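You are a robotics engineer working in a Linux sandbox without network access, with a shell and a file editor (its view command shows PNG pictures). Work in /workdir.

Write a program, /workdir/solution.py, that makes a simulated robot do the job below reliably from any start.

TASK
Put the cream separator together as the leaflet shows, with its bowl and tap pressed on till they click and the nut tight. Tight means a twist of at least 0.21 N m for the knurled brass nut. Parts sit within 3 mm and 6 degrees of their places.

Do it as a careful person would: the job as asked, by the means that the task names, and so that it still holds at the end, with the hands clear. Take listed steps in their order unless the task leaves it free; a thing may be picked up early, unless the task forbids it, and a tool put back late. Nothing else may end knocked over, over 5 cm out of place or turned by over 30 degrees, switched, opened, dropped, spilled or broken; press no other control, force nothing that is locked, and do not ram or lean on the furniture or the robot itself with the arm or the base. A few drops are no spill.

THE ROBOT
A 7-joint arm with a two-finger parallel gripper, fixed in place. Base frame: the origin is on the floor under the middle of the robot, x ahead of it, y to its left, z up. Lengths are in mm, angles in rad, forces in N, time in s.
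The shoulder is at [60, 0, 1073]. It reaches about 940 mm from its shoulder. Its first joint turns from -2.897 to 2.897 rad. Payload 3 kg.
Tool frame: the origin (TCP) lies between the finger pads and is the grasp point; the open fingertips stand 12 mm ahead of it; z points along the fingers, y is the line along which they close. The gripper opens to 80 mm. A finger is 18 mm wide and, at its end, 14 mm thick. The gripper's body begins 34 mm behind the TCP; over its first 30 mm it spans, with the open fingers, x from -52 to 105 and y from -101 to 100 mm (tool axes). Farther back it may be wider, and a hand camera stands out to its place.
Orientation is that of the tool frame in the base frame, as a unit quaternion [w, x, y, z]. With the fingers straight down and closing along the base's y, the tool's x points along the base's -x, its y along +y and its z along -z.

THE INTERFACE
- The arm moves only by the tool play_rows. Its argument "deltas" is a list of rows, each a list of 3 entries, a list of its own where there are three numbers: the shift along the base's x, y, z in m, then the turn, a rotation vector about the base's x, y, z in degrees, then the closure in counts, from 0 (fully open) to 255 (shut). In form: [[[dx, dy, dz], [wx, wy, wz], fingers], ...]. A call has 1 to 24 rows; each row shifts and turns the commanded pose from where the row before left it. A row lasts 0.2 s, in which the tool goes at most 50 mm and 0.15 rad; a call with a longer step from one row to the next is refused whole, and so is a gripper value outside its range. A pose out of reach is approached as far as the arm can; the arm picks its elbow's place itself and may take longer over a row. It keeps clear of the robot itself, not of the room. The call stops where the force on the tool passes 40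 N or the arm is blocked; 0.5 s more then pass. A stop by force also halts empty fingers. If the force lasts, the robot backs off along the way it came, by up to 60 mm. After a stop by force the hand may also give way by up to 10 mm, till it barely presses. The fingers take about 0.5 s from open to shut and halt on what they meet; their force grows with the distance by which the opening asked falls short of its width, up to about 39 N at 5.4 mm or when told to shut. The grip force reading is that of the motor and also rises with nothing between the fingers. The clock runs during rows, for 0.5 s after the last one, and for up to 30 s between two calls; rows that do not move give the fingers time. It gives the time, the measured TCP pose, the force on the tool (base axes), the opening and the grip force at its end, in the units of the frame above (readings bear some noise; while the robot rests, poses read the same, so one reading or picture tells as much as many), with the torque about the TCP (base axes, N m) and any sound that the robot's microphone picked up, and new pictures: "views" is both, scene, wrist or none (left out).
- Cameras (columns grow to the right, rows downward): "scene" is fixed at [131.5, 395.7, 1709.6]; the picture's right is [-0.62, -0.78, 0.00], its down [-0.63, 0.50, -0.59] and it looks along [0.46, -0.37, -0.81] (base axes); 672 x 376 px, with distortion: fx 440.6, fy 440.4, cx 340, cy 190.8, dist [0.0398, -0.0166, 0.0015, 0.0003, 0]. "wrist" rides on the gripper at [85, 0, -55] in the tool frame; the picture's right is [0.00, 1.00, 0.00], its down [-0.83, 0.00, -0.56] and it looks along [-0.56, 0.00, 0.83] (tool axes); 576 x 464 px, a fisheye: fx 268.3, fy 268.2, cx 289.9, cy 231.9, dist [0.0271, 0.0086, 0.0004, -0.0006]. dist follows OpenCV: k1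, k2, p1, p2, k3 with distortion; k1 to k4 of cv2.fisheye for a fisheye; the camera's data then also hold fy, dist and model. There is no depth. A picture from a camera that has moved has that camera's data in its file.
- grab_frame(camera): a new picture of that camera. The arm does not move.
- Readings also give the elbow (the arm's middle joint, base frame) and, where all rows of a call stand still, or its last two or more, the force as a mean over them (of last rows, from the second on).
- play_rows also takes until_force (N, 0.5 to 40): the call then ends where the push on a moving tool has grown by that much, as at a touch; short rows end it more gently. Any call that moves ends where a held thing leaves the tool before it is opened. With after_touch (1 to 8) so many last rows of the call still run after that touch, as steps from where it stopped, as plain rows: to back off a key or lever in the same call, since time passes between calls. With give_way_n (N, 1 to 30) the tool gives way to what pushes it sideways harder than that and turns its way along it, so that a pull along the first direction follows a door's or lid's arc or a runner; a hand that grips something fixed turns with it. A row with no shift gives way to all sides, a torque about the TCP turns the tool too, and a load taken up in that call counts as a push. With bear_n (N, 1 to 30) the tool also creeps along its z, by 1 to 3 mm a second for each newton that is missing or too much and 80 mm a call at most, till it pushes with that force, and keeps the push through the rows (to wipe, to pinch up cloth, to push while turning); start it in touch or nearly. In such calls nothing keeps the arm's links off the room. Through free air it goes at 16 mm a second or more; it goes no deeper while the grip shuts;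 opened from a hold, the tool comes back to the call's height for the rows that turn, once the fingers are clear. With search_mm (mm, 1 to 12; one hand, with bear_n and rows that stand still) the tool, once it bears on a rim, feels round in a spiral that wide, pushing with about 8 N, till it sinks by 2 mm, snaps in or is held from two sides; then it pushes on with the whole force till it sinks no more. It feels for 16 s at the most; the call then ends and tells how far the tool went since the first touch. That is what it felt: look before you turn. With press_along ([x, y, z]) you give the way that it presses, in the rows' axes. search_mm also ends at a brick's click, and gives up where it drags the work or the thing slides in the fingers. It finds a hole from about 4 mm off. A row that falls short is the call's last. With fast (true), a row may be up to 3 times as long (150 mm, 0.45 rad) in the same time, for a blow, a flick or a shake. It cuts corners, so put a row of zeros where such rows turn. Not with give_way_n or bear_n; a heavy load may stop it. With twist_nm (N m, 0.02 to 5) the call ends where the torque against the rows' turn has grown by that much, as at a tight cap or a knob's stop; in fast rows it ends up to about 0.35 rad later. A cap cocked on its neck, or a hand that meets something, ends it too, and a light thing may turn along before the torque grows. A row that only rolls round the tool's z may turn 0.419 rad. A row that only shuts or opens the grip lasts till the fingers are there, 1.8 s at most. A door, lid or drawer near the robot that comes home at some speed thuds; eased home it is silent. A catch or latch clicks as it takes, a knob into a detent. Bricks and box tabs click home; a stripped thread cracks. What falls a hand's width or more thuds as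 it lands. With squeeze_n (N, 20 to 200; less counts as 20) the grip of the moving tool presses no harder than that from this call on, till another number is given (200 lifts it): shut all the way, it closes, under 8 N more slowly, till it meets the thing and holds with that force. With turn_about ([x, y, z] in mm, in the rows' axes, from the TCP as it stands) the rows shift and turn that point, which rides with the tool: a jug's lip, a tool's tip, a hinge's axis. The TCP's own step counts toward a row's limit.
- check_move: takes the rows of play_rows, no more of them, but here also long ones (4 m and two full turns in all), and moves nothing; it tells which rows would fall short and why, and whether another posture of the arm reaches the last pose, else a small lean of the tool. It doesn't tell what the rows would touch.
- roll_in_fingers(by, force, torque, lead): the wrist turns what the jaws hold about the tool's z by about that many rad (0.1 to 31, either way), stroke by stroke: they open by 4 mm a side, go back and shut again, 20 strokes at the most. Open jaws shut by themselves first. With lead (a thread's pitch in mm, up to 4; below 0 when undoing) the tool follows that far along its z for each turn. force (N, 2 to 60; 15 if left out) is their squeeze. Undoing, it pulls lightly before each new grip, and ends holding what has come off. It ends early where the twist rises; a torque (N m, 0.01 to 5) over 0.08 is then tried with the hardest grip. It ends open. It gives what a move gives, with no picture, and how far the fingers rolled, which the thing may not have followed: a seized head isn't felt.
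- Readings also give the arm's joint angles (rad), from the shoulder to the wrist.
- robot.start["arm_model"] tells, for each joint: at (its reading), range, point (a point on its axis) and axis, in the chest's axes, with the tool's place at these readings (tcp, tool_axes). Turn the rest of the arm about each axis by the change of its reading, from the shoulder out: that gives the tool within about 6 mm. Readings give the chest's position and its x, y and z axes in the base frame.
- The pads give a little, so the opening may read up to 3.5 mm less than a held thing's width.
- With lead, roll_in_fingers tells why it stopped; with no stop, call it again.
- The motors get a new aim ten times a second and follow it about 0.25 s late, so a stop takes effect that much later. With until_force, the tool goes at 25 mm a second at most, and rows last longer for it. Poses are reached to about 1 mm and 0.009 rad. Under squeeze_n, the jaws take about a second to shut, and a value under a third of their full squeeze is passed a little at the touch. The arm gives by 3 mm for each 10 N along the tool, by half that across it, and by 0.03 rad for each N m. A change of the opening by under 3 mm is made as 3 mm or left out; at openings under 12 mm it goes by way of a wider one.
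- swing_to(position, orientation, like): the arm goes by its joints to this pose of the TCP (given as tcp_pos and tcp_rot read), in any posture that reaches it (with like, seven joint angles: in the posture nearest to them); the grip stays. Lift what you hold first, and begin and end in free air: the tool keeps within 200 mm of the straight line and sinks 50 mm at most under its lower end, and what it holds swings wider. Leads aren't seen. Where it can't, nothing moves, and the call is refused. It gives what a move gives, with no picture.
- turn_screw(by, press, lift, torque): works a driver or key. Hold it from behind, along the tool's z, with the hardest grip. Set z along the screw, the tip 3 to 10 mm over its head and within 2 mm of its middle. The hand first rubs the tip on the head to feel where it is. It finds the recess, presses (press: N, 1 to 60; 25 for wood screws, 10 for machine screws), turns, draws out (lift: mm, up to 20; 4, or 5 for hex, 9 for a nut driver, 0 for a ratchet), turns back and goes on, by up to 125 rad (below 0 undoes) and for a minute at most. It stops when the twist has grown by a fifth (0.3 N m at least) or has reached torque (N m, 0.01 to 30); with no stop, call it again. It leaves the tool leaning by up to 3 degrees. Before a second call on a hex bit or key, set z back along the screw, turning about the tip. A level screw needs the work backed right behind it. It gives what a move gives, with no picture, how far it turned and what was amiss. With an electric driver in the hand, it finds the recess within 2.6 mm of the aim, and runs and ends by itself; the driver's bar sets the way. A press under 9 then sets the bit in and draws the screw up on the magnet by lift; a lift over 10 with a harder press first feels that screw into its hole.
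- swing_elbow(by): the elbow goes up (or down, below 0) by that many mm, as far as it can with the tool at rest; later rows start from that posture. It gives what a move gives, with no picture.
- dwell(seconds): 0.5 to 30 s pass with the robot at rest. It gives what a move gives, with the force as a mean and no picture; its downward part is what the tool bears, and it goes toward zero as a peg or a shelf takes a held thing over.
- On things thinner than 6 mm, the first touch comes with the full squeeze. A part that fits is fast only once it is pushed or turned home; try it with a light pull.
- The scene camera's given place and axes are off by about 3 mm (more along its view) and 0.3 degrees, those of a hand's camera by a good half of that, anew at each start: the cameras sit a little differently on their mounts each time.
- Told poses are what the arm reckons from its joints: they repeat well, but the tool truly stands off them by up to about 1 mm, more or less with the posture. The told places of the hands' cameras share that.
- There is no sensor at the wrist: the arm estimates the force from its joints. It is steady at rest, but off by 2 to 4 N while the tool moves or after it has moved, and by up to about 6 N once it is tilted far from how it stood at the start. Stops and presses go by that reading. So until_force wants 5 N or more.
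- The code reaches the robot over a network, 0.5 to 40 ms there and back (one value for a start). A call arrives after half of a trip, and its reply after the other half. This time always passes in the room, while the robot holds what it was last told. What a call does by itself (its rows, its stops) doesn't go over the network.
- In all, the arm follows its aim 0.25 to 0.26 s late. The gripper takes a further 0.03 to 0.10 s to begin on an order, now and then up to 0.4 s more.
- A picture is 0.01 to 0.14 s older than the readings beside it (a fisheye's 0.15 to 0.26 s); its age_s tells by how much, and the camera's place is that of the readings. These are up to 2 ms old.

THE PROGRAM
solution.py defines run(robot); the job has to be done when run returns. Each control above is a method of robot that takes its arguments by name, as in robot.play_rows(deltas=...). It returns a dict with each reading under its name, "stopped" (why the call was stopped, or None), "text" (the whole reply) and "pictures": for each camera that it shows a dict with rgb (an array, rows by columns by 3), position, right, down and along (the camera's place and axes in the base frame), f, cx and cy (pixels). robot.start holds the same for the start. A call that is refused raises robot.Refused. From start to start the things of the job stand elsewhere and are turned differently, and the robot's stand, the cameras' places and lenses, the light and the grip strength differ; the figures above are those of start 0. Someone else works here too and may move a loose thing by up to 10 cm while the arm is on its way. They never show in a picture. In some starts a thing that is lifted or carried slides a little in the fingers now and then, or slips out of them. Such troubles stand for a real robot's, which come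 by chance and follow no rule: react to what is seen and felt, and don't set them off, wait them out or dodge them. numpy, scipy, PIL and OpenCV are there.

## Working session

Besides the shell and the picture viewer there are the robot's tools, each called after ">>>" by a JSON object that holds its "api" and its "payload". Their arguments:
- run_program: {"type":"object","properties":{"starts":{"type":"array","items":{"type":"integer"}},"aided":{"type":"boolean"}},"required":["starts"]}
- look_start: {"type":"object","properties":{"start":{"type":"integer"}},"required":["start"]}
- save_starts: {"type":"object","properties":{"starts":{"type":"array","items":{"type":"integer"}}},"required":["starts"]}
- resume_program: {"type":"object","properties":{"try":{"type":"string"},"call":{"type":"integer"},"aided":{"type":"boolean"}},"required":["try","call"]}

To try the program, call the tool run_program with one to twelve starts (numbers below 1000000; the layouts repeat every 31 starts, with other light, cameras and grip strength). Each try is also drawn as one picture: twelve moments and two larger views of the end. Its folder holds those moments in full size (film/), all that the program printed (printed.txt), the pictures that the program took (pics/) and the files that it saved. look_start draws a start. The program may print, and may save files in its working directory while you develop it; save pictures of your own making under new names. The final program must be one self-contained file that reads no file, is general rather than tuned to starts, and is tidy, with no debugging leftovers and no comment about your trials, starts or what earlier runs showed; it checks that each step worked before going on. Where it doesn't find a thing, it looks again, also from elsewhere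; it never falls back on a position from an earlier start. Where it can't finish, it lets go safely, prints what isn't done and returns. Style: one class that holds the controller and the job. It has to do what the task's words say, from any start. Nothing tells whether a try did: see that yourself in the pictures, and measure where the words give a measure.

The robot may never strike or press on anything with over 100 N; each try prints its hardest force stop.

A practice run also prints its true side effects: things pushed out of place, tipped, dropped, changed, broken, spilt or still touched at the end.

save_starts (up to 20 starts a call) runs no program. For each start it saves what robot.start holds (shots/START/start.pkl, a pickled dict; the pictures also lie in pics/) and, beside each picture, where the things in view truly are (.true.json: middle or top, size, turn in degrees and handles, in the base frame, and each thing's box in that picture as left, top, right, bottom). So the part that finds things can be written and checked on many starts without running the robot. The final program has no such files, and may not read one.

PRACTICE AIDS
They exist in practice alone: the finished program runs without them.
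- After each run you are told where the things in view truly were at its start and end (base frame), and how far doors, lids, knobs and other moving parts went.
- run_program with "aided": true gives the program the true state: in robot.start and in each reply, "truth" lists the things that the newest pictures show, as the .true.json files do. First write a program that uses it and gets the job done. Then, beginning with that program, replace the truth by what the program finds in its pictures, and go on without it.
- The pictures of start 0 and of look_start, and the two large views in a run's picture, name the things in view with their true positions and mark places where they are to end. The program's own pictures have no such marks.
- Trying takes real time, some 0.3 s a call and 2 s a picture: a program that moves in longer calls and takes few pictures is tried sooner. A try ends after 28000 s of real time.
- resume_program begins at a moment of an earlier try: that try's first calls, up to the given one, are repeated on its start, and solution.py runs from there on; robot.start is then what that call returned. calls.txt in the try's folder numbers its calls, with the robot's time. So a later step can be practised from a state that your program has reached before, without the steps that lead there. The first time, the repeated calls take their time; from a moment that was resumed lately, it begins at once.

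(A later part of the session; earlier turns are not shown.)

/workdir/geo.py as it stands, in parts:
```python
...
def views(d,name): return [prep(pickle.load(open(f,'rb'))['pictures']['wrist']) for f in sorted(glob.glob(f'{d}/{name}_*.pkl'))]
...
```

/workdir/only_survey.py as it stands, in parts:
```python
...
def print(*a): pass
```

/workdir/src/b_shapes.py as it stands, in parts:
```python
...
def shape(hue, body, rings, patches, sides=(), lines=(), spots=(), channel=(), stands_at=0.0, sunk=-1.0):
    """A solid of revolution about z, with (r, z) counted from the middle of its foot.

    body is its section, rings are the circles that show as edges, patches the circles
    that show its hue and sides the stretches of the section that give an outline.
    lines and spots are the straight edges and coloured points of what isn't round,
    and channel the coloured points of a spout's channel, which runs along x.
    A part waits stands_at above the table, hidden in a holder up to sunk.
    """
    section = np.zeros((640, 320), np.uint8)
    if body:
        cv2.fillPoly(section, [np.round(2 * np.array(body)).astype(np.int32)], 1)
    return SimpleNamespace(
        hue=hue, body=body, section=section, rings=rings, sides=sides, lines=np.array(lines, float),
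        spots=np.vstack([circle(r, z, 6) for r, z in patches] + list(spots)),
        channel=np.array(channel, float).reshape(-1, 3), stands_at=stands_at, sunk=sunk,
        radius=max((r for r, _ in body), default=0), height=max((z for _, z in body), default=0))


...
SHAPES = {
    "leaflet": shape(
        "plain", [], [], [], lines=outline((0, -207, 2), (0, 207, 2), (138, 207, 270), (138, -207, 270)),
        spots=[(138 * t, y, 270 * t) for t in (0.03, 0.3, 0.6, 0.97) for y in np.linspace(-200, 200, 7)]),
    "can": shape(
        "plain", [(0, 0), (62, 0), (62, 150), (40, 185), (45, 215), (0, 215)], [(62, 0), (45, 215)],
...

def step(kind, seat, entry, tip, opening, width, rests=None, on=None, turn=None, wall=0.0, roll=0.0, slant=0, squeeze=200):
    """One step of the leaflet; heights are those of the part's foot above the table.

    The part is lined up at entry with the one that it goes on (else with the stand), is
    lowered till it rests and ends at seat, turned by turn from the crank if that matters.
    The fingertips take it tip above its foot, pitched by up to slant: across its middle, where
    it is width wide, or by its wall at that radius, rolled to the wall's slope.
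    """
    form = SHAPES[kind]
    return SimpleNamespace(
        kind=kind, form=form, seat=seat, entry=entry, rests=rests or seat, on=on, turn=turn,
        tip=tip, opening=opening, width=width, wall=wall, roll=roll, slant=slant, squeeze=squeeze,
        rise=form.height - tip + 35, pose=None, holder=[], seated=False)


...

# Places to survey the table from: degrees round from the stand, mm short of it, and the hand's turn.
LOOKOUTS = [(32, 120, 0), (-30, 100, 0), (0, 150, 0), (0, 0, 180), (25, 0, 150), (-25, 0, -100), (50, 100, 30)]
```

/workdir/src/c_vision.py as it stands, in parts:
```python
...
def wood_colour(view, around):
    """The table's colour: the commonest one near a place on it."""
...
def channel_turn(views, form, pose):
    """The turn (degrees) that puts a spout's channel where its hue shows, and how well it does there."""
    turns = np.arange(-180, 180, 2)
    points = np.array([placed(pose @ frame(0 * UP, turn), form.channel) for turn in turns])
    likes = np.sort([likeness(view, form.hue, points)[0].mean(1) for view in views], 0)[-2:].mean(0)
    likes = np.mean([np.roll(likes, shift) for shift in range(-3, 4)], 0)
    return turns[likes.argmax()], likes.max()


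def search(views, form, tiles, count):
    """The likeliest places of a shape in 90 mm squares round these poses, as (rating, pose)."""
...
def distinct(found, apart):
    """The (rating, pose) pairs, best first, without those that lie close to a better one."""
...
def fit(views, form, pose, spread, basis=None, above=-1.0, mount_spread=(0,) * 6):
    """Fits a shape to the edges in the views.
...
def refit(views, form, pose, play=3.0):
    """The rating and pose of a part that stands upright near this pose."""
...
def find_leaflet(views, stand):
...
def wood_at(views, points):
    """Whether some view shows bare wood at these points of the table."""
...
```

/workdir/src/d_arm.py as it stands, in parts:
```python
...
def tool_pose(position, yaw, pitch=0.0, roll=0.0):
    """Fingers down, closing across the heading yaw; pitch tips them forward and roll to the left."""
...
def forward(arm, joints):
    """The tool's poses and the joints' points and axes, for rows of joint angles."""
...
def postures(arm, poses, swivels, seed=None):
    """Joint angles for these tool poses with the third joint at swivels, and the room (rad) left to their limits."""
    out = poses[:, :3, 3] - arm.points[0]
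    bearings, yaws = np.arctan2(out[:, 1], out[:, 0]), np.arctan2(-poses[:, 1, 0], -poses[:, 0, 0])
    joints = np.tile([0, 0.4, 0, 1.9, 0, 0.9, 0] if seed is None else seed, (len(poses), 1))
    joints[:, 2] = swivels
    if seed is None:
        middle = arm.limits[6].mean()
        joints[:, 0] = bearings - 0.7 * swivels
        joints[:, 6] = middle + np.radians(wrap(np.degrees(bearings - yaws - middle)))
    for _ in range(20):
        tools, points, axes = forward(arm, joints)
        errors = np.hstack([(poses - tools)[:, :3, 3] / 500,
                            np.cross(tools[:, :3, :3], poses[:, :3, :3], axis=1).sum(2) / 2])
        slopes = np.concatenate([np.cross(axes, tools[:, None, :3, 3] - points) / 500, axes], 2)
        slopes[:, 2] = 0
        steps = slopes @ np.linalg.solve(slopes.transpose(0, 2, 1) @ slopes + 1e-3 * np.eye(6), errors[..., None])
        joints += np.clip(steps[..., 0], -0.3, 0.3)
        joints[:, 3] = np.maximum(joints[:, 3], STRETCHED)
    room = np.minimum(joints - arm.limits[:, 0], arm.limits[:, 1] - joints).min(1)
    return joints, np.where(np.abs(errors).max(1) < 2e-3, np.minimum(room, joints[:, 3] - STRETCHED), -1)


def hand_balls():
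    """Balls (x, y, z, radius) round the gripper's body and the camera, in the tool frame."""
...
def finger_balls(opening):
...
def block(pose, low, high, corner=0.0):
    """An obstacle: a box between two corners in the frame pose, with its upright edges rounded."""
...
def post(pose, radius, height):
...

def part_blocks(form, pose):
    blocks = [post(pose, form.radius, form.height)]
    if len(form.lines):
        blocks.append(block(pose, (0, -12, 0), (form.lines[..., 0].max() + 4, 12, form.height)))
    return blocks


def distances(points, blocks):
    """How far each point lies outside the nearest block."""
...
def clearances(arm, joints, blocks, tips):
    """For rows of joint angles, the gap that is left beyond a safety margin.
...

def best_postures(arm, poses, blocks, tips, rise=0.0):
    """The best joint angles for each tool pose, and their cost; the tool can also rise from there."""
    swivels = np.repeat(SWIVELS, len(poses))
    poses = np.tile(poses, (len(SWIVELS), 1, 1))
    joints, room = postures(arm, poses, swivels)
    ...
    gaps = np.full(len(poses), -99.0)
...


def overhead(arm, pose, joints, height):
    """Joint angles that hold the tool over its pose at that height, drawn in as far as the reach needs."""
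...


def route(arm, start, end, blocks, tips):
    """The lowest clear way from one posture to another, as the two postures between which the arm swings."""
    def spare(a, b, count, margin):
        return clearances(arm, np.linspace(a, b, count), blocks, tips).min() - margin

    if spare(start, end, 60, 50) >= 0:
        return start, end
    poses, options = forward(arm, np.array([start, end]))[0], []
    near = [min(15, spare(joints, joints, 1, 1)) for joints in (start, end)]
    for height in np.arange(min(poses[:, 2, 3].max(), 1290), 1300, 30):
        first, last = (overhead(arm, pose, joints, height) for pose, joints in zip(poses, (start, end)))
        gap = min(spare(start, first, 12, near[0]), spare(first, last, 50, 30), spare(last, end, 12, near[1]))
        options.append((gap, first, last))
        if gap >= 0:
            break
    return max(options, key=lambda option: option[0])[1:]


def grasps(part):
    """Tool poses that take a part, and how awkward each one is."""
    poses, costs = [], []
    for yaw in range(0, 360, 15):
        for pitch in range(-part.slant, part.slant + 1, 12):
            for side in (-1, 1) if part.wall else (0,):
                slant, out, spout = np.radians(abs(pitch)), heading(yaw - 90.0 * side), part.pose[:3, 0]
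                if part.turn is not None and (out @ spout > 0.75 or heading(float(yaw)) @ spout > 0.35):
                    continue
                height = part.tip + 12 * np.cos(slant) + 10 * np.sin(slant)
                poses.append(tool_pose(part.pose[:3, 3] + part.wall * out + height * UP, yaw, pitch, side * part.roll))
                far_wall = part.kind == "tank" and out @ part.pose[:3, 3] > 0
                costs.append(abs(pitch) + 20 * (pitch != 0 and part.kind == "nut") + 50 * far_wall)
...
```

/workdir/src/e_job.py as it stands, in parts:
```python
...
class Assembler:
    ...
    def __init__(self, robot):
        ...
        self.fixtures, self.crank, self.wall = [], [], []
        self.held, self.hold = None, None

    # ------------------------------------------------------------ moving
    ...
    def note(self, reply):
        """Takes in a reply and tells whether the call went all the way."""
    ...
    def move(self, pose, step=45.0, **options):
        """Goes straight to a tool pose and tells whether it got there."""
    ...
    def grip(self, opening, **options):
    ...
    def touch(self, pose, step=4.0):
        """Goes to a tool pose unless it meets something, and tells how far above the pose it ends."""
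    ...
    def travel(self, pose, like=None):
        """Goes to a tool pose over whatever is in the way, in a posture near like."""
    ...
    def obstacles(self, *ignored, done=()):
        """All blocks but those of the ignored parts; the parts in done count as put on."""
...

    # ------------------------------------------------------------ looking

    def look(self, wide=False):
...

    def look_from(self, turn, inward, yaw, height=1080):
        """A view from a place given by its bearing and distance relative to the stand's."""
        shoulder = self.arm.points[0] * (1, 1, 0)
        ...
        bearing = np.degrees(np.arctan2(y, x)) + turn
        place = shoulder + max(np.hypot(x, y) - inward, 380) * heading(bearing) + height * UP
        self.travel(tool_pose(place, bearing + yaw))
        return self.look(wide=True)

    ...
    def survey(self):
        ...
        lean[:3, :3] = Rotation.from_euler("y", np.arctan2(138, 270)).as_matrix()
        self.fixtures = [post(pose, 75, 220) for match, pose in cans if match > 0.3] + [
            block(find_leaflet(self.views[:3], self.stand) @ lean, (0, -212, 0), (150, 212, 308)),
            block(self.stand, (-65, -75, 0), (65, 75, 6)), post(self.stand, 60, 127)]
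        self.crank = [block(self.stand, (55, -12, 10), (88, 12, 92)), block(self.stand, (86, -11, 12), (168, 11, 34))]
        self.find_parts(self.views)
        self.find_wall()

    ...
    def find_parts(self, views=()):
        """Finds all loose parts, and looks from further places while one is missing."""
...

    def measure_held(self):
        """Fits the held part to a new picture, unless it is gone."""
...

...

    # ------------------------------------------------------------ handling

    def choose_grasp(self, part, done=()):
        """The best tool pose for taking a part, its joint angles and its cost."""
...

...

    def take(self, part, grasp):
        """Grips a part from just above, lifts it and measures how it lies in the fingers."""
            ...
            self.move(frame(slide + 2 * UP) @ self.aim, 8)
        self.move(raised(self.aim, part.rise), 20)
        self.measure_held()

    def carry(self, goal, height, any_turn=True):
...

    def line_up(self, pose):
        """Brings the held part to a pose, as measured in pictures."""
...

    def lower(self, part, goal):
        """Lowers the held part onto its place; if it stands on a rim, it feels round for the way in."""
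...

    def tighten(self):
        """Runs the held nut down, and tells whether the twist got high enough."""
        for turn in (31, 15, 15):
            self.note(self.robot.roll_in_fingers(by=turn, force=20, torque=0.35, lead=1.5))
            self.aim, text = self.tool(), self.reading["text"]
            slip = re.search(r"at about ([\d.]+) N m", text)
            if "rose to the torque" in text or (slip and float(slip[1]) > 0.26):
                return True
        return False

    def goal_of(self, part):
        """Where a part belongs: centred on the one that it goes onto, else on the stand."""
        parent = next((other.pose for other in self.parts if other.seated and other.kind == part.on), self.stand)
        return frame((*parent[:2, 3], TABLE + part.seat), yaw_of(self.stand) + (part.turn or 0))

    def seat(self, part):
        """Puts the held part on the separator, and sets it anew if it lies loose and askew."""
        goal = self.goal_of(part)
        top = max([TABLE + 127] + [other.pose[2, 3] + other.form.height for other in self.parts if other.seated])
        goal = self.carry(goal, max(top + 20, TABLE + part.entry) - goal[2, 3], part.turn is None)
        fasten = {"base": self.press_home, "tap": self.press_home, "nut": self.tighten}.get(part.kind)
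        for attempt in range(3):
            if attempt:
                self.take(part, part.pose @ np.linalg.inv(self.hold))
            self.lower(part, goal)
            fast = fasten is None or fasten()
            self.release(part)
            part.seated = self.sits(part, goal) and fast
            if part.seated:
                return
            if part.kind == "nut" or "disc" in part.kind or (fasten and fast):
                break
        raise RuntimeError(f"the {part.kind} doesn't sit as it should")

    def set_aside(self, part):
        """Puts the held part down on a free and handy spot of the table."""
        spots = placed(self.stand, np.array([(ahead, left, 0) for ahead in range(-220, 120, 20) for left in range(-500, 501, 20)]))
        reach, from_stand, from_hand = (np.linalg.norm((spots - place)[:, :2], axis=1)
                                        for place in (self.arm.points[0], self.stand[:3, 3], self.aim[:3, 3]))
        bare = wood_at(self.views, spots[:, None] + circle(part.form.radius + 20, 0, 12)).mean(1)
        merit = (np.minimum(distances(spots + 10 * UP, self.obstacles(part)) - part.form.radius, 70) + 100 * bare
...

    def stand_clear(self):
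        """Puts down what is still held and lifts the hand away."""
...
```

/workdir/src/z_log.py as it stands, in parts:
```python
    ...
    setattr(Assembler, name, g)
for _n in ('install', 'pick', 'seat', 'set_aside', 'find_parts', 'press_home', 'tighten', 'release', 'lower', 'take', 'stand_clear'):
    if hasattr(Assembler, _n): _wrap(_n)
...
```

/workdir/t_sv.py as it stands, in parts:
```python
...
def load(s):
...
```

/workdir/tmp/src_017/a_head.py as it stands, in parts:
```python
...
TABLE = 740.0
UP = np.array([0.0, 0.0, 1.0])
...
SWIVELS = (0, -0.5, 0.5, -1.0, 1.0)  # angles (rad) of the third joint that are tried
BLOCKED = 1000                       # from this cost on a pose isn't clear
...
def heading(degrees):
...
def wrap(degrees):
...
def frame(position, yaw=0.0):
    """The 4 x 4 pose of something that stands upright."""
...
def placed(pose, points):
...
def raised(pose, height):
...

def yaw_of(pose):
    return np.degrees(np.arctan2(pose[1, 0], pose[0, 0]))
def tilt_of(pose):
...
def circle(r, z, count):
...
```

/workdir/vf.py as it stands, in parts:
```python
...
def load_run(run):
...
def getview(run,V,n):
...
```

```bash
cd /workdir && cat > ed.py <<'E'
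B,C,D,J,H,Z=['/workdir/src/%s.py'%n for n in('b_shapes','c_vision','d_arm','e_job','a_head','z_log')]
def sub(f,a,b):
    s=open(f).read();assert s.count(a)==1,(f,a,s.count(a));open(f,'w').write(s.replace(a,b))
def between(f,a,b,new):
    s=open(f).read();i=s.index(a);j=len(s) if b is None else s.index(b,i);open(f,'w').write(s[:i]+new+s[j:])
E
python3 - <<'E'
from ed import *
between(B,'def step(','# Places to survey','''def step(kind, seat, entry, tip, opening, width, slant, rests=None, on=None, turn=None, wall=0.0, roll=0.0, squeeze=200):
    """One step of the leaflet; heights are those of the part's foot above the table.

    The part is lined up at entry with the one that it goes on (else with the stand), is
    lowered till it rests and ends at seat, turned by turn from the crank if that matters.
    The fingertips take it tip above its foot, pitched by up to slant: across its middle, where
    it is width wide, or by its wall at that radius, rolled to the wall's slope.
    """
    form = SHAPES[kind]
    return SimpleNamespace(
        kind=kind, form=form, seat=seat, entry=entry, rests=rests or seat, on=on, turn=turn,
        tip=tip, opening=opening, width=width, wall=wall, roll=roll, slant=slant, squeeze=squeeze,
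        rise=form.height - tip + 35, pose=None, holder=[], seated=False)


def leaflet_steps():
    disc = dict(entry=186, rests=144, tip=-6, opening=74, width=57.5, slant=24, squeeze=20)
    return [
        step("base", seat=104, entry=126, rests=105, tip=48, opening=32, width=15.5, slant=48),
        *(step("white disc", seat=110.2 + 3.9 * i, **disc) for i in range(5)),
        step("red disc", seat=129.8, **disc),
        step("hood", seat=109, entry=186, tip=47.5, opening=46, width=29, slant=48),
        step("nut", seat=166.4, entry=186, rests=175.3, tip=1.5, opening=42, width=26, slant=48),
        step("blue spout", seat=122, entry=140, tip=20, opening=9, width=2, slant=12, turn=125, wall=59),
        step("yellow spout", seat=142, entry=168, tip=18, opening=9, width=2, slant=12, turn=-125, wall=59),
        step("chamber", seat=162, entry=188, tip=23.4, opening=66, width=57.5, slant=24),
        step("float", seat=184, entry=204, tip=11, opening=22, width=11, slant=48, on="chamber"),
        step("tank", seat=202, entry=220, tip=60.5, opening=30, width=3, slant=24, wall=93.5, roll=6),
        step("tap", seat=211.8, entry=236, rests=213, tip=86, opening=38, width=21, slant=60, on="tank"),
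    ]


''')
sub(B,'''        radius=max((r for r, _ in body), default=0), height''','''        reach=max((r + 8 for r, *_ in [*body, *channel]), default=0),
        radius=max((r for r, _ in body), default=0), height''')
sub(D,"joints = np.tile([0, 0.4, 0, 1.9, 0, 0.9, 0] if seed is None else seed, (len(poses), 1))","joints = np.zeros((len(poses), 7)) + ([0, 0.4, 0, 1.9, 0, 0.9, 0] if seed is None else seed)")
between(D,'def best_postures','def overhead','''def gap_costs(gaps):
    """What it costs to come that close; up to 8 mm of the safety margin may be used."""
    return np.maximum(20 - gaps, 0) ** 2 / 15 + 20 * np.maximum(-gaps, 0) + BLOCKED * (gaps < -8)


def best_postures(arm, poses, blocks, tips, rise=0.0):
    """The best joint angles for each tool pose, and their cost; the tool can also rise from there."""
    swivels = np.repeat(SWIVELS, len(poses))
    poses = np.tile(poses, (len(SWIVELS), 1, 1))
    joints, room = postures(arm, poses, swivels)
    room = np.minimum(room, postures(arm, raised(poses, rise), swivels, joints)[1])
    gaps, reached = np.full(len(poses), -99.0), room > 0.015
    if reached.any():
        gaps[reached] = clearances(arm, joints[reached], blocks, tips)
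    costs = (8 * np.abs(swivels) + 5 * np.abs(joints[:, 4]) + 40 * np.maximum(0.4 - room, 0)
             + 600 * np.maximum(0.1 - room, 0) + gap_costs(gaps)).reshape(len(SWIVELS), -1)
    best, index = costs.argmin(0), np.arange(costs.shape[1])
    return joints.reshape(len(SWIVELS), -1, 7)[best, index], costs[best, index]


''')
between(D,'def route',None,'''def route(arm, start, end, blocks, tips):
    """The lowest clear way from one posture to another, as the two postures between which the arm swings."""
    def lack(a, b, count, margin):
        return np.maximum(margin - clearances(arm, np.linspace(a, b, count), blocks, tips), 0).sum()

    if not lack(start, end, 60, 50):
        return start, end
    poses, options = forward(arm, np.array([start, end]))[0], []
    near = np.minimum(clearances(arm, np.array([start, end]), blocks, tips) - 1, 15)
    for height in np.arange(min(poses[:, 2, 3].max(), 1290), 1300, 30):
        first, last = (overhead(arm, pose, joints, height) for pose, joints in zip(poses, (start, end)))
        options.append((lack(start, first, 12, near[0]) + lack(first, last, 50, 30) + lack(last, end, 12, near[1]), first, last))
        if not options[-1][0]:
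            break
    return min(options, key=lambda option: option[0])[1:]


def grasps(part, ways):
    """The tool poses that take a part, for rows of yaw, pitch and side of the wall, and how awkward they are."""
    yaws, pitches, sides = ways.T
    outs, slants = heading(yaws - 90 * sides), np.radians(np.abs(pitches))
    places = part.pose[:3, 3] + part.wall * outs + (part.tip + 12 * np.cos(slants) + 10 * np.sin(slants))[:, None] * UP
    poses = np.array([tool_pose(*row) for row in zip(places, yaws, pitches, sides * part.roll)])
    costs = np.abs(pitches) + 30 * (pitches != 0) * (part.slant < 36) + BLOCKED * (np.abs(pitches) > part.slant)
    if part.kind == "tank":
        costs += 50 * (outs @ part.pose[:3, 3] > 0)
    if part.turn is not None:
        costs += BLOCKED * (outs @ part.pose[:3, 0] > 0.87)
    return poses, costs
''')
sub(D,'''def part_blocks''','''def stand_blocks(stand):
    """The blocks of the stand and those of its crank."""
    handle = stand @ tool_pose((86, 0, 23), 0, 90)
    return ([block(stand, (-65, -75, 0), (65, 75, 6)), post(stand, 46, 85), post(raised(stand, 85), 60, 42)],
            [block(stand, (55, -12, 10), (88, 12, 92)), post(handle, 11, 82)])


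def part_blocks''')
sub(J,'''        self.fixtures = [post(pose, 75, 220) for match, pose in cans if match > 0.3] + [
            block(find_leaflet(self.views[:3], self.stand) @ lean, (0, -212, 0), (150, 212, 308)),
            block(self.stand, (-65, -75, 0), (65, 75, 6)), post(self.stand, 60, 127)]
        self.crank = [block(self.stand, (55, -12, 10), (88, 12, 92)), block(self.stand, (86, -11, 12), (168, 11, 34))]
''','''        self.fixtures, self.crank = stand_blocks(self.stand)
        self.fixtures += [post(pose, 75, 220) for match, pose in cans if match > 0.3]
        self.fixtures.append(block(find_leaflet(self.views[:3], self.stand) @ lean, (0, -212, 0), (150, 212, 308)))
''')
sub(J,'''    def look_from(self, turn, inward, yaw, height=1080):
''','''    def look_from(self, turn, inward, yaw, height=None):
''')
sub(J,'''heading(bearing) + height * UP
''','''heading(bearing) + (height or max(1080, self.top() + 100)) * UP
''')
sub(J,'''    # ------------------------------------------------------------ looking
''','''    def top(self):
        """The height that the separator has reached."""
        return max([TABLE + 127] + [part.pose[2, 3] + part.form.height for part in self.parts if part.seated])

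    def goal_of(self, part):
        """Where a part belongs: centred on the one that it goes onto, else on the stand."""
        parent = next((other.pose for other in self.parts if other.seated and other.kind == part.on), self.stand)
        return frame((*parent[:2, 3], TABLE + part.seat), yaw_of(self.stand) + (part.turn or 0))

    # ------------------------------------------------------------ looking
''')
between(J,'    def choose_grasp','    def take','''    def choose_grasp(self, part, for_good=True, done=()):
        """The best tool pose for taking a part, its joint angles and its cost.

        A grasp for good also has to suit the part's place on the separator.
        """
        blocks, tips = self.obstacles(part, done=done), finger_balls(part.opening)
        ways = np.array([(yaw, pitch, side) for yaw in range(0, 360, 15) for pitch in range(-part.slant, part.slant + 1, 12)
                         for side in ((-1, 1) if part.wall else (0,))], float)
        for spread in (5, 2.5, 1.2, 0):
            poses, costs = grasps(part, ways)
            joints, pose_costs = best_postures(self.arm, poses, blocks, tips, part.rise)
            costs += pose_costs + 2 * np.abs(joints[:, 6] - self.joints()[6])
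            if for_good:
                costs += self.goal_costs(part, np.linalg.inv(part.pose) @ poses)
            best = costs.argsort()[:10]
            if costs[best[0]] < 50:
                break
            ways = np.vstack([ways[best] + (spread * a, spread * b, 0) for a in (-1, 0, 1) for b in (-1, 0, 1)])
        return poses[best[0]], joints[best[0]], costs[best[0]]

    def goal_costs(self, part, hands):
        """What it costs to put a part on with the tool at these poses in the part's frame."""
        ends = self.goal_of(part) @ hands
        if part.turn is not None:
            hidden = hands[:, 0, 0] < -0.35
            return best_postures(self.arm, ends, self.fixtures, np.zeros((0, 4)), 80)[1] + 200 * hidden
        if part.kind == "nut":
            return BLOCKED * (hands[:, 2, 2] > -0.9999)
        below = [post(self.goal_of(other), other.form.radius, other.form.height) for other in self.parts
                 if other.kind == part.on] + [post(self.stand, 60, 127)]
        balls = hand_balls()
        centres = balls[:, :3] @ ends[:, :3, :3].transpose(0, 2, 1) + ends[:, None, :3, 3]
        return gap_costs((distances(centres, below) - balls[:, 3]).min(1))

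    def pick(self, part, for_good=True):
        """Goes over a part, finds it from close by and takes it."""
        self.grip(part.opening)
        for _ in range(3):
            grasp, joints, cost = self.choose_grasp(part, for_good)
            if cost > BLOCKED:
                raise LookupError(f"there is no room to take the {part.kind}")
            self.travel(raised(grasp, part.rise), joints)
            before = part.pose
            match, pose = refit([self.look()], part.form, before, 5)
            if match < 0.4:
                self.doubted.append((part.kind, before[:3, 3]))
                raise LookupError(f"the {part.kind} isn't where it was")
            part.pose, grasp = pose, pose @ np.linalg.inv(before) @ grasp
            if np.linalg.norm((grasp - self.aim)[:2, 3]) < 8:
                break
        self.for_good = for_good
        self.take(part, grasp)
        self.lift(part)

''')
E
grep -n "def take" -A200 src/e_job.py | head -5
```

```text
308:    def take(self, part, grasp):
309-        """Grips a part from just above, lifts it and measures how it lies in the fingers."""
310-        if np.linalg.norm((grasp - self.aim)[:2, 3]) > 1:
311-            self.move(raised(grasp, part.rise))
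312-        arrived = self.touch(grasp, 5) < 3
```

```bash
cd /workdir && python3 - <<'E'
from ed import *
between(J,'    def take(','    def line_up','''    def take(self, part, grasp):
        """Grips a part from just above."""
        if np.linalg.norm((grasp - self.aim)[:2, 3]) > 1:
            self.move(raised(grasp, part.rise))
        arrived = self.touch(grasp, 5) < 3
        if arrived:
            self.grip(0, squeeze_n=part.squeeze)
        if not arrived or abs(self.reading["gripper_width"] - part.width) > 5:
            self.release(part)
            raise LookupError(f"the fingers didn't get hold of the {part.kind}")
        self.held, self.hold = part, np.linalg.inv(self.tool()) @ part.pose

    def lift(self, part):
        """Lifts the held part, from under the crank first if it reaches there, and measures it in the fingers."""
        slide = next(way for far in range(0, 200, 6) for way in circle(far, 0, 8)
                     if distances((part.pose[:3, 3] + way) * (1, 1, 0) + (TABLE + 23) * UP, self.crank) > part.form.radius + 3)
        if slide.any() and part.pose[2, 3] < TABLE + 35:
            self.move(frame(slide + 2 * UP) @ self.aim, 8)
        self.move(raised(self.aim, part.rise), 20)
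        self.measure_held()

    def carry(self, goal, height, any_turn=True):
        """Brings the held part to that height over its goal, and returns the goal turned as suits the arm."""
        part = self.held
        goals = np.array([goal @ frame(0 * UP, yaw) for yaw in range(0, 360, 10 if any_turn else 360)])
        narrow = [other for other in self.parts if other.seated and other.form.radius < 40]
        joints, costs = best_postures(self.arm, goals @ np.linalg.inv(self.hold), self.obstacles(part, *narrow),
                                      np.zeros((0, 4)), height)
        best = np.argmin(costs + 6 * np.abs(joints[:, 6] - (-2 if part.kind == "nut" else -0.4)))
        self.travel(raised(goals[best], height) @ np.linalg.inv(self.hold), joints[best])
        return goals[best]

''')
sub(J,'''            if np.linalg.norm((grasp - self.aim)[:2, 3]) < 8:''','''            if np.linalg.norm((grasp - self.aim)[:2, 3]) < (8 if cost < 50 else 2):''')
sub(J,'''        self.move(raised(self.aim, part.rise), 20)
        raise RuntimeError(f"the {part.kind} doesn't go on")''','''        self.move(raised(self.aim, part.rise), 20)
        self.for_good = part.form.sunk > 0
        raise LookupError(f"the {part.kind} doesn't go on")''')
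between(J,'    def tighten(','    def stand_clear','''    def tighten(self):
        """Runs the held nut down, and tells whether the twist got high enough.

        The twist only shows as it rises, so a nut that gives no such rise is eased and turned home again.
        """
        part = self.held
        place = self.tool()[:3, 3] * (1, 1, 0) + (TABLE + part.seat + part.tip + 14.5) * UP
        self.opening = part.opening
        for turn in (10, 10, 10, 10, 10, -3, 10):
            self.note(self.robot.roll_in_fingers(by=turn, force=20, torque=0.35, lead=1.5 * np.sign(turn).item()))
            self.aim, text = self.tool(), self.reading["text"]
            slip = re.search(r"at about ([\\d.]+) N m", text)
            if turn > 0 and ("rose to the torque" in text or (slip and float(slip[1]) > 0.26)):
                return True
            self.grip(part.opening)
            self.move(frame(place - self.aim[:3, 3]) @ self.aim)
        return False

    def finish(self, part, goal):
        """Fastens the held part where it rests, if its step asks for that, lets it go and checks it."""
        self.feel_held()
        fast = part.fasten is None or getattr(self, part.fasten)()
        self.release(part)
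        part.seated = self.sits(part, goal) and fast
        if not part.seated:
            raise LookupError(f"the {part.kind} doesn't sit as it should")

    def seat(self, part):
        """Puts the held part on the separator."""
        goal, self.brought = self.goal_of(part), True
        goal = self.carry(goal, max(self.top() + 20, TABLE + part.entry) - goal[2, 3], part.turn is None)
        self.lower(part, goal)
        self.finish(part, goal)

    def set_aside(self, part):
        """Puts the held part down on a free and handy spot of the table."""
        spots = placed(self.stand, np.array([(ahead, left, 0) for ahead in range(-220, 120, 20) for left in range(-500, 501, 20)]))
        reach, from_stand, from_hand = (np.linalg.norm((spots - place)[:, :2], axis=1)
                                        for place in (self.arm.points[0], self.stand[:3, 3], self.aim[:3, 3]))
        bare = wood_at(self.views, spots[:, None] + circle(part.form.radius + 20, 0, 12)).mean(1)
        merit = (np.minimum(distances(spots + 10 * UP, self.obstacles(part)) - part.form.reach, 60) + 100 * bare
                 - np.maximum(np.abs(reach - 540) - 140, 0) - np.maximum(250 - from_stand, 0) - 0.02 * from_hand)
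        goal = self.carry(frame(spots[merit.argmax()]), 40)
        self.measure_held()
        self.touch(raised(goal, -6) @ np.linalg.inv(self.hold))
        part.pose = goal
        self.release(part)

    def make_handy(self, part, done=()):
        """Moves a part to a better spot if it can't be taken for good where it is, once the parts in done are on."""
        later = self.choose_grasp(part, True, done)[2]
        if later > 60 and self.choose_grasp(part, False)[2] < min(later - 40, BLOCKED):
            self.pick(part, for_good=False)
            self.set_aside(part)

    def fetch(self, part):
        """Gets a part into the fingers, held as its step needs."""
        if self.held and not self.for_good:
            self.set_aside(self.held)
        if self.held:
            return
        if part.pose is None:
            raise LookupError(f"the {part.kind} isn't to be seen")
        waiting = [other for other in self.parts if not other.seated]
        for i, other in enumerate(waiting):
            overhung = other.kind in ("chamber", "float") and part.kind in ("base", "blue spout")
            if other.pose is not None and other.form.sunk < 0 and (other is part or overhung):
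                self.make_handy(other, waiting[:i])
        self.pick(part)

    def mend(self, part):
        """Tells whether a part that left the fingers lies on the separator, and goes on with it from there."""
        goal, place = self.goal_of(part), self.tool() @ self.hold
        if np.linalg.norm((place - goal)[:2, 3]) > 60:
            return False
        goal = frame(goal[:3, 3], yaw_of(place if part.turn is None else goal))
        self.move(raised(goal, part.rests - part.seat + part.rise) @ np.linalg.inv(self.hold), 20)
        in_place = self.sits(part, goal, part.rests - part.seat if part.fasten else 0)
        if in_place and not part.fasten:
            part.seated = True
        elif in_place:
            self.take(part, frame((*goal[:2, 3], part.pose[2, 3]), yaw_of(goal)) @ np.linalg.inv(self.hold))
            self.finish(part, goal)
        elif part.pose is not None and part.pose[2, 3] > TABLE + part.rests - 4:
            self.take(part, part.pose @ np.linalg.inv(self.hold))
            self.lift(part)
        return part.seated or self.held is not None

    def take_stock(self, part):
        """Finds out after a mishap where things are."""
        self.move(raised(self.aim, 30))
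        if self.held:
            return self.measure_held()
        self.grip(part.opening)
        if not (self.brought and self.mend(part)):
            self.brought = False
            self.find_parts()

    def install(self, part):
        """Does one step of the leaflet, and takes it up again after each mishap."""
        self.brought = False
        for attempt in range(8):
            try:
                if attempt:
                    self.take_stock(part)
                if not part.seated:
                    self.fetch(part)
                    self.seat(part)
                return
            except LookupError as trouble:
                print(f"Trying again, as {trouble}.")
        raise RuntimeError(f"the {part.kind} couldn't be put on")

''')
between(J,'    def measure_held','    # ------------------------------------------------------------ handling','''    def feel_held(self, seen=True):
        """Makes sure that the held part is still between the fingers."""
        part = self.held
        if abs(self.reading["gripper_width"] - part.width) > 6 or not seen:
            self.held = None
            raise LookupError(f"the {part.kind} slipped out of the fingers")

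    def measure_held(self):
        """Fits the held part to a new picture, unless it is gone."""
        part, view, tool = self.held, self.look(), self.tool()
        basis = frame(tool[:3, 3], np.degrees(np.arctan2(-tool[0, 1], tool[1, 1])))
        spreads = ((2, 1.5, 2.5, 2, 2, 3), (4, 2, 5, 4, 6, 6)) if part.wall else ((0.7, 0.7, 3, 0.5, 0.7, 0), (3, 1, 5, 1, 5, 0))
        likely, other = (fit([view], part.form, tool @ self.hold, spread, basis) for spread in spreads)
        match, pose, _ = other if other[0] > likely[0] + 0.06 else likely
        self.feel_held(match > 0.3 or not part.wall)
        if match > 0.3:
            self.hold = np.linalg.inv(tool) @ pose

    def sits(self, part, goal, slack=0.0):
        """Measures a part on the separator, and tells whether it is in its place or up to slack above it."""
        for rise, play in ((0, 0.8), (25, 2), (0, 5)):
            if rise:
                self.move(raised(self.aim, rise))
            view, spread = self.look(), np.array([1, 1, 1, 1, 1, part.turn is not None]) * play + (0, 0, slack / 2, 0, 0, 0)
            match, pose, _ = fit([view], part.form, raised(goal, slack / 2), spread)
            part.pose, off = pose if match > 0.45 else None, np.linalg.inv(goal) @ pose
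            twist = channel_turn([view], part.form, pose)[0] if part.turn is not None else 0
            if (match > 0.45 and np.linalg.norm(off[:3, 3] - np.clip(off[2, 3], 0, slack) * UP) < 3
                    and tilt_of(off) < 4 and (part.turn is None or abs(yaw_of(off)) < 4) and abs(twist) < 10):
                return True
        return False

''')
sub(J,"        self.held, self.hold = None, None\n","        self.held, self.hold, self.for_good, self.brought = None, None, False, False\n")
sub(B,"rests=None, on=None, turn=None, wall=0.0, roll=0.0, squeeze=200):","rests=None, on=None, turn=None, fasten=None,\n         wall=0.0, roll=0.0, squeeze=200):")
sub(B,"on=on, turn=turn,","on=on, turn=turn, fasten=fasten,")
sub(B,"width=15.5, slant=48)",'width=15.5, slant=48, fasten="press_home")')
sub(B,"width=26, slant=48)",'width=26, slant=48, fasten="tighten")')
sub(B,'slant=60, on="tank")','slant=60, on="tank", fasten="press_home")')
sub(Z,"'take', 'stand_clear')","'take', 'stand_clear', 'mend')")
E
cat > t_plan5.py <<'E'
from t_sv import *
def fake(A):
    L=[]
    def pick(p,for_good=True):
        g,j,c=A.choose_grasp(p,for_good);A.held=p;A.hold=np.linalg.inv(g)@p.pose;A.for_good=for_good;A.aim=g
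        gap=clearances(A.arm,j[None],A.obstacles(p),finger_balls(p.opening))[0]
        if c>50 or not for_good: L.append('%s%s@%s c%.0f t%.0f gap%.0f q4=%.2f q5=%.1f'%('' if for_good else '*',p.kind,placed(np.linalg.inv(A.stand),p.pose[:3,3])[:2].round().astype(int).tolist(),c,np.degrees(np.arcsin(-g[2,0])),gap,j[3],j[4]))
    def travel(pose,like):
        gap=clearances(A.arm,like[None],A.obstacles(A.held,*[o for o in A.parts if o.seated and o.form.radius<40]),np.zeros((0,4)))[0]
        if gap<10: L.append('(end %s gap %.0f)'%(A.held.kind,gap))
    def release(p): A.held=None;L.append('->%s'%placed(np.linalg.inv(A.stand),p.pose[:3,3])[:2].round().astype(int).tolist())
    A.pick=pick;A.travel=travel;A.measure_held=lambda:0;A.touch=lambda *a:0;A.release=release;A.lower=lambda *a:0
    def finish(p,goal): p.pose=goal;p.seated=True;A.held=None
    A.finish=finish;return L
if __name__=='__main__':
  for s in map(int,sys.argv[1:]):
    A=load(s);t0=time.time();L=fake(A)
    f,A.crank=stand_blocks(A.stand);A.fixtures=f+[b for b in A.fixtures if b.half[2]>100]
    new=leaflet_steps()
    for a,b in zip(new,A.parts): a.pose,a.holder=b.pose,b.holder
    A.parts=new
    for p in A.parts: A.fetch(p);A.seat(p)
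    print(s,'%.0fs'%(time.time()-t0),' '.join(L),flush=True)
E
(python3 t_plan5.py $(seq 0 2 30) > tmp/o1 2>&1 &  python3 t_plan5.py $(seq 1 2 29) > tmp/o2 2>&1; wait); cat tmp/o1 tmp/o2 | sort -n
```

```text
0 11s nut@[57, 387] c59 t0 gap-1 q4=0.89 q5=-0.0 (end float gap 10)
1 11s *nut@[185, 328] c39 t-12 gap25 q4=0.69 q5=0.0 ->[-40, 500] float@[151, 40] c54 t28 gap8 q4=0.70 q5=0.0
2 7s (end float gap 10)
3 8s 
4 9s 
5 10s (end float gap 10)
6 8s 
7 10s base@[183, 252] c62 t37 gap9 q4=0.70 q5=-0.1 *nut@[10, 289] c25 t12 gap7 q4=1.41 q5=-0.3 ->[-120, -240] float@[60, -118] c57 t-28 gap3 q4=0.93 q5=0.5 (end float gap 7)
8 7s 
9 7s *nut@[79, 423] c36 t-24 gap15 q4=0.96 q5=-0.1 (end nut gap 3) ->[-100, -300] (end float gap 10)
10 6s (end float gap 10)
11 7s *float@[104, -165] c37 t24 gap13 q4=0.92 q5=0.4 ->[-220, 500] *nut@[33, 448] c14 t12 gap28 q4=1.04 q5=-0.2 ->[-120, 500]
12 7s (end float gap 10)
13 8s *float@[142, -55] c200 t-16 gap-5 q4=0.66 q5=0.1 ->[-220, 500] nut@[90, 276] c58 t0 gap29 q4=0.63 q5=0.0
14 8s blue spout@[-173, -153] c59 t-4 gap35 q4=2.79 q5=1.6
15 8s *nut@[-36, 95] c56 t16 gap2 q4=2.19 q5=-0.7 ->[80, 240]
16 6s (end float gap 10)
17 9s *float@[145, -156] c38 t24 gap16 q4=0.77 q5=0.4 (end float gap 1) ->[40, 280]
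18 8s 
19 11s *nut@[-42, 480] c52 t-27 gap12 q4=0.71 q5=0.1 ->[20, 240] tap@[71, 449] c53 t-37 gap31 q4=0.79 q5=-0.0
20 10s base@[169, 335] c81 t39 gap1 q4=0.71 q5=0.1 *nut@[153, 182] c37 t-24 gap14 q4=0.95 q5=-0.1 ->[-220, -200] float@[149, 31] c1569 t42 gap-20 q4=0.70 q5=-0.3
21 8s tap@[202, 387] c60 t-39 gap22 q4=0.72 q5=-0.0
22 6s 
23 7s *float@[128, -69] c73 t-13 gap-1 q4=0.72 q5=-0.0 (end float gap -2) ->[-220, 480]
24 9s float@[146, -23] c102 t32 gap-1 q4=1.87 q5=0.4
25 8s chamber@[-124, 78] c55 t16 gap10 q4=2.63 q5=0.1 (end float gap 10)
26 8s 
27 7s (end float gap 10)
28 11s *nut@[-88, 492] c19 t-12 gap22 q4=1.07 q5=-0.0 ->[-60, -500] (end float gap 10)
29 7s 
30 10s 
```

```bash
cd /workdir && python3 - <<'E'
from ed import *
between(J,'    def carry(','    def line_up','''    def carry(self, goals, height):
        """Brings the held part to that height over the goal that suits the arm best, and returns that goal."""
        part = self.held
        narrow = [other for other in self.parts if other.seated and other.form.radius < 40]
        joints, costs = best_postures(self.arm, goals @ np.linalg.inv(self.hold), self.obstacles(part, *narrow),
                                      np.zeros((0, 4)), height)
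        best = np.argmin(costs + 6 * np.abs(joints[:, 6] - (-2 if part.kind == "nut" else -0.4)))
        self.travel(raised(goals[best], height) @ np.linalg.inv(self.hold), joints[best])
        return goals[best]

''')
sub(J,'''        goal = self.carry(goal, max(self.top() + 20, TABLE + part.entry) - goal[2, 3], part.turn is None)
''','''        goals = turned(goal, 10 if part.turn is None else 360)
        goal = self.carry(goals, max(self.top() + 20, TABLE + part.entry) - goal[2, 3])
''')
between(J,'    def set_aside(','        self.measure_held()\n        self.touch(raised(goal, -6)','''    def set_aside(self, part):
        """Puts the held part down on a free and handy spot of the table."""
        spots = placed(self.stand, np.array([(ahead, left, 0) for ahead in range(-200, 120, 20) for left in range(-460, 461, 20)]))
        reach, from_stand, from_hand = (np.linalg.norm((spots - place)[:, :2], axis=1)
                                        for place in (self.arm.points[0], self.stand[:3, 3], self.aim[:3, 3]))
        bare = wood_at(self.views, spots[:, None] + circle(part.form.reach + 15, 0, 12)).mean(1)
        merit = (np.minimum(distances(spots + 10 * UP, self.obstacles(part)) - part.form.reach, 45) + 100 * bare
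                 - np.maximum(np.abs(reach - 540) - 140, 0) - np.maximum(230 - from_stand, 0) - 0.02 * from_hand)
        best = distinct([(merit[i], frame(spots[i])) for i in np.flatnonzero(merit > merit.max() - 10)], 35)[:6]
        goal = self.carry(np.vstack([turned(spot, 20) for _, spot in best]), 40)
''')
sub(H,'''def yaw_of''','''def turned(pose, step):
    """The pose turned about its own z in steps of so many degrees."""
    return np.array([pose @ frame(0 * UP, yaw) for yaw in range(0, 360, step)])


def yaw_of''')
sub(C,'''    turns = np.arange(-180, 180, 2)
    points = np.array([placed(pose @ frame(0 * UP, turn), form.channel) for turn in turns])
''','''    points = np.array([placed(option, form.channel) for option in turned(pose, 2)])
''')
sub(C,"return turns[likes.argmax()], likes.max()","return wrap(2.0 * likes.argmax()), likes.max()")
E
(python3 t_plan5.py 1 7 9 11 13 15 > tmp/o1 2>&1 &  python3 t_plan5.py 17 19 20 23 28 > tmp/o2 2>&1; wait); cat tmp/o1 tmp/o2 | sort -n
cat > t_ch.py <<'E'
from vf import *
for run in sys.argv[1:]:
    V,F=load_run(run);wood=None
    for n in sorted(V):
        if V[n]['wood'] is not None: wood=V[n]['wood'];break
    if wood is None: wood=np.median([wood_colour(getview(run,V,n),V[n]['position']+V[n]['axes'][2]*400) for n in sorted(V)[:3]],0)
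    line=run
    for n in sorted({f['n'] for f in F if f['kind'] and 'spout' in f['kind'][0]}):
        f=[f for f in F if f['n']==n][0];v=getview(run,V,n);v.wood=wood;t,l=channel_turn([v],SHAPES[f['kind'][0]],f['pose'])
        line+=' %s%s%.0f/%.2f'%(f['kind'][0][0],'h' if f['basis'] is not None else '',t,l)
    print(line)
E
python3 t_ch.py 017_start{15,16,18,19,21,22} 014_start{0,1,2,3,4,5,6,7,9,11,12}
```

```text
1 13s *nut@[185, 328] c39 t-12 gap25 q4=0.69 q5=0.0 ->[0, 460] float@[151, 40] c54 t28 gap8 q4=0.70 q5=0.0
7 16s base@[183, 252] c62 t37 gap9 q4=0.70 q5=-0.1 *nut@[10, 289] c25 t12 gap7 q4=1.41 q5=-0.3 ->[-140, -240] float@[60, -118] c57 t-28 gap3 q4=0.93 q5=0.5 (end float gap 7)
9 16s *nut@[79, 423] c36 t-24 gap15 q4=0.96 q5=-0.1 (end nut gap 7) ->[80, -220] (end float gap 10)
11 13s *float@[104, -165] c37 t24 gap13 q4=0.92 q5=0.4 ->[-200, -260] *nut@[33, 448] c14 t12 gap28 q4=1.04 q5=-0.2 ->[-80, -220]
13 13s *float@[142, -55] c200 t-16 gap-5 q4=0.66 q5=0.1 ->[-200, 460] nut@[90, 276] c58 t0 gap29 q4=0.63 q5=0.0
15 12s *nut@[-36, 95] c56 t16 gap2 q4=2.19 q5=-0.7 ->[80, 220]
17 14s *float@[145, -156] c38 t24 gap16 q4=0.77 q5=0.4 (end float gap 4) ->[20, 320]
19 15s *nut@[-42, 480] c52 t-27 gap12 q4=0.71 q5=0.1 ->[0, 240] tap@[71, 449] c53 t-37 gap31 q4=0.79 q5=-0.0
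20 17s base@[169, 335] c81 t39 gap1 q4=0.71 q5=0.1 *nut@[153, 182] c37 t-24 gap14 q4=0.95 q5=-0.1 (end nut gap 10) ->[-20, 240] float@[149, 31] c1569 t42 gap-20 q4=0.70 q5=-0.3
23 12s *float@[128, -69] c73 t-13 gap-1 q4=0.72 q5=-0.0 ->[-200, -320]
28 11s *nut@[-88, 492] c19 t-12 gap22 q4=1.07 q5=-0.0 (end nut gap -3) ->[-60, -460] (end float gap 10)
017_start15 b0/0.00 bh-34/0.15 bh-38/0.07 b0/0.00 y0/0.88 yh0/0.94 yh2/0.95 y-4/0.91
017_start16 b0/0.60 bh-6/0.63 bh2/0.59 b0/0.57 y0/0.89 yh2/0.94 yh2/0.97 y2/0.88
017_start18 b0/0.65 bh0/0.79 bh2/0.60 b4/0.46 y-176/0.77 yh-178/0.82 yh-176/0.81 y-176/0.75
017_start19 b152/0.81 bh150/0.82 bh150/0.78 b152/0.63
017_start21 b-2/0.59 bh-4/0.49 bh0/0.58 b0/0.62 y-2/0.85 yh-2/0.39 yh-2/0.47 y-4/0.88
017_start22 b0/0.82 bh-2/0.74 bh0/0.69 b0/0.73 y0/0.25 yh4/0.40 yh0/0.57 y0/0.50
014_start0 b-2/0.60 bh-2/0.49 bh0/0.58 b0/0.64 y2/0.91 yh0/0.87 yh0/0.91 y4/0.78
014_start1 b0/0.65 bh-2/0.57 bh-2/0.57 b0/0.73 y0/0.86 yh-2/0.71 yh-2/0.84 y0/0.87
014_start2 b-2/0.59 bh-2/0.50 bh0/0.53 b0/0.48 y0/0.87 yh0/0.93 yh2/0.99 y2/0.88
014_start3 b0/0.59 bh-4/0.47 bh0/0.56 b0/0.61 y2/0.85 yh2/0.94 yh0/0.96 y2/0.87
014_start4 b-2/0.65 bh-2/0.61 bh2/0.69 b0/0.75 y0/0.87 yh0/0.95 yh-2/0.64 y0/0.76
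014_start5 b0/0.54 bh2/0.58 bh0/0.55 b0/0.45 y4/0.23 yh0/0.42 yh0/0.60 y0/0.50
014_start6 b0/0.63 bh154/0.10 b0/0.70 bh138/0.24 b2/0.76 bh-2/0.42 bh-2/0.43 b2/0.76 y2/0.93 yh-100/0.25 yh0/0.25 y2/0.95
014_start7 b-2/0.60 bh-2/0.55 bh0/0.51 bh0/0.56 b0/0.59 y2/0.88 yh-2/0.70 yh-2/0.80 y2/0.92
014_start9 b0/0.57 bh-2/0.48 bh0/0.56 b0/0.57 y2/0.94 yh-4/0.37 yh-2/0.39 y0/0.93
014_start11 b0/0.58 bh-2/0.48 bh0/0.51 b0/0.53 y2/0.87 yh0/0.91 yh2/0.98 y2/0.90
014_start12 b0/0.60 bh-2/0.55 bh0/0.61 b0/0.66 y0/0.88 yh2/0.95 yh2/0.98 y2/0.89
```

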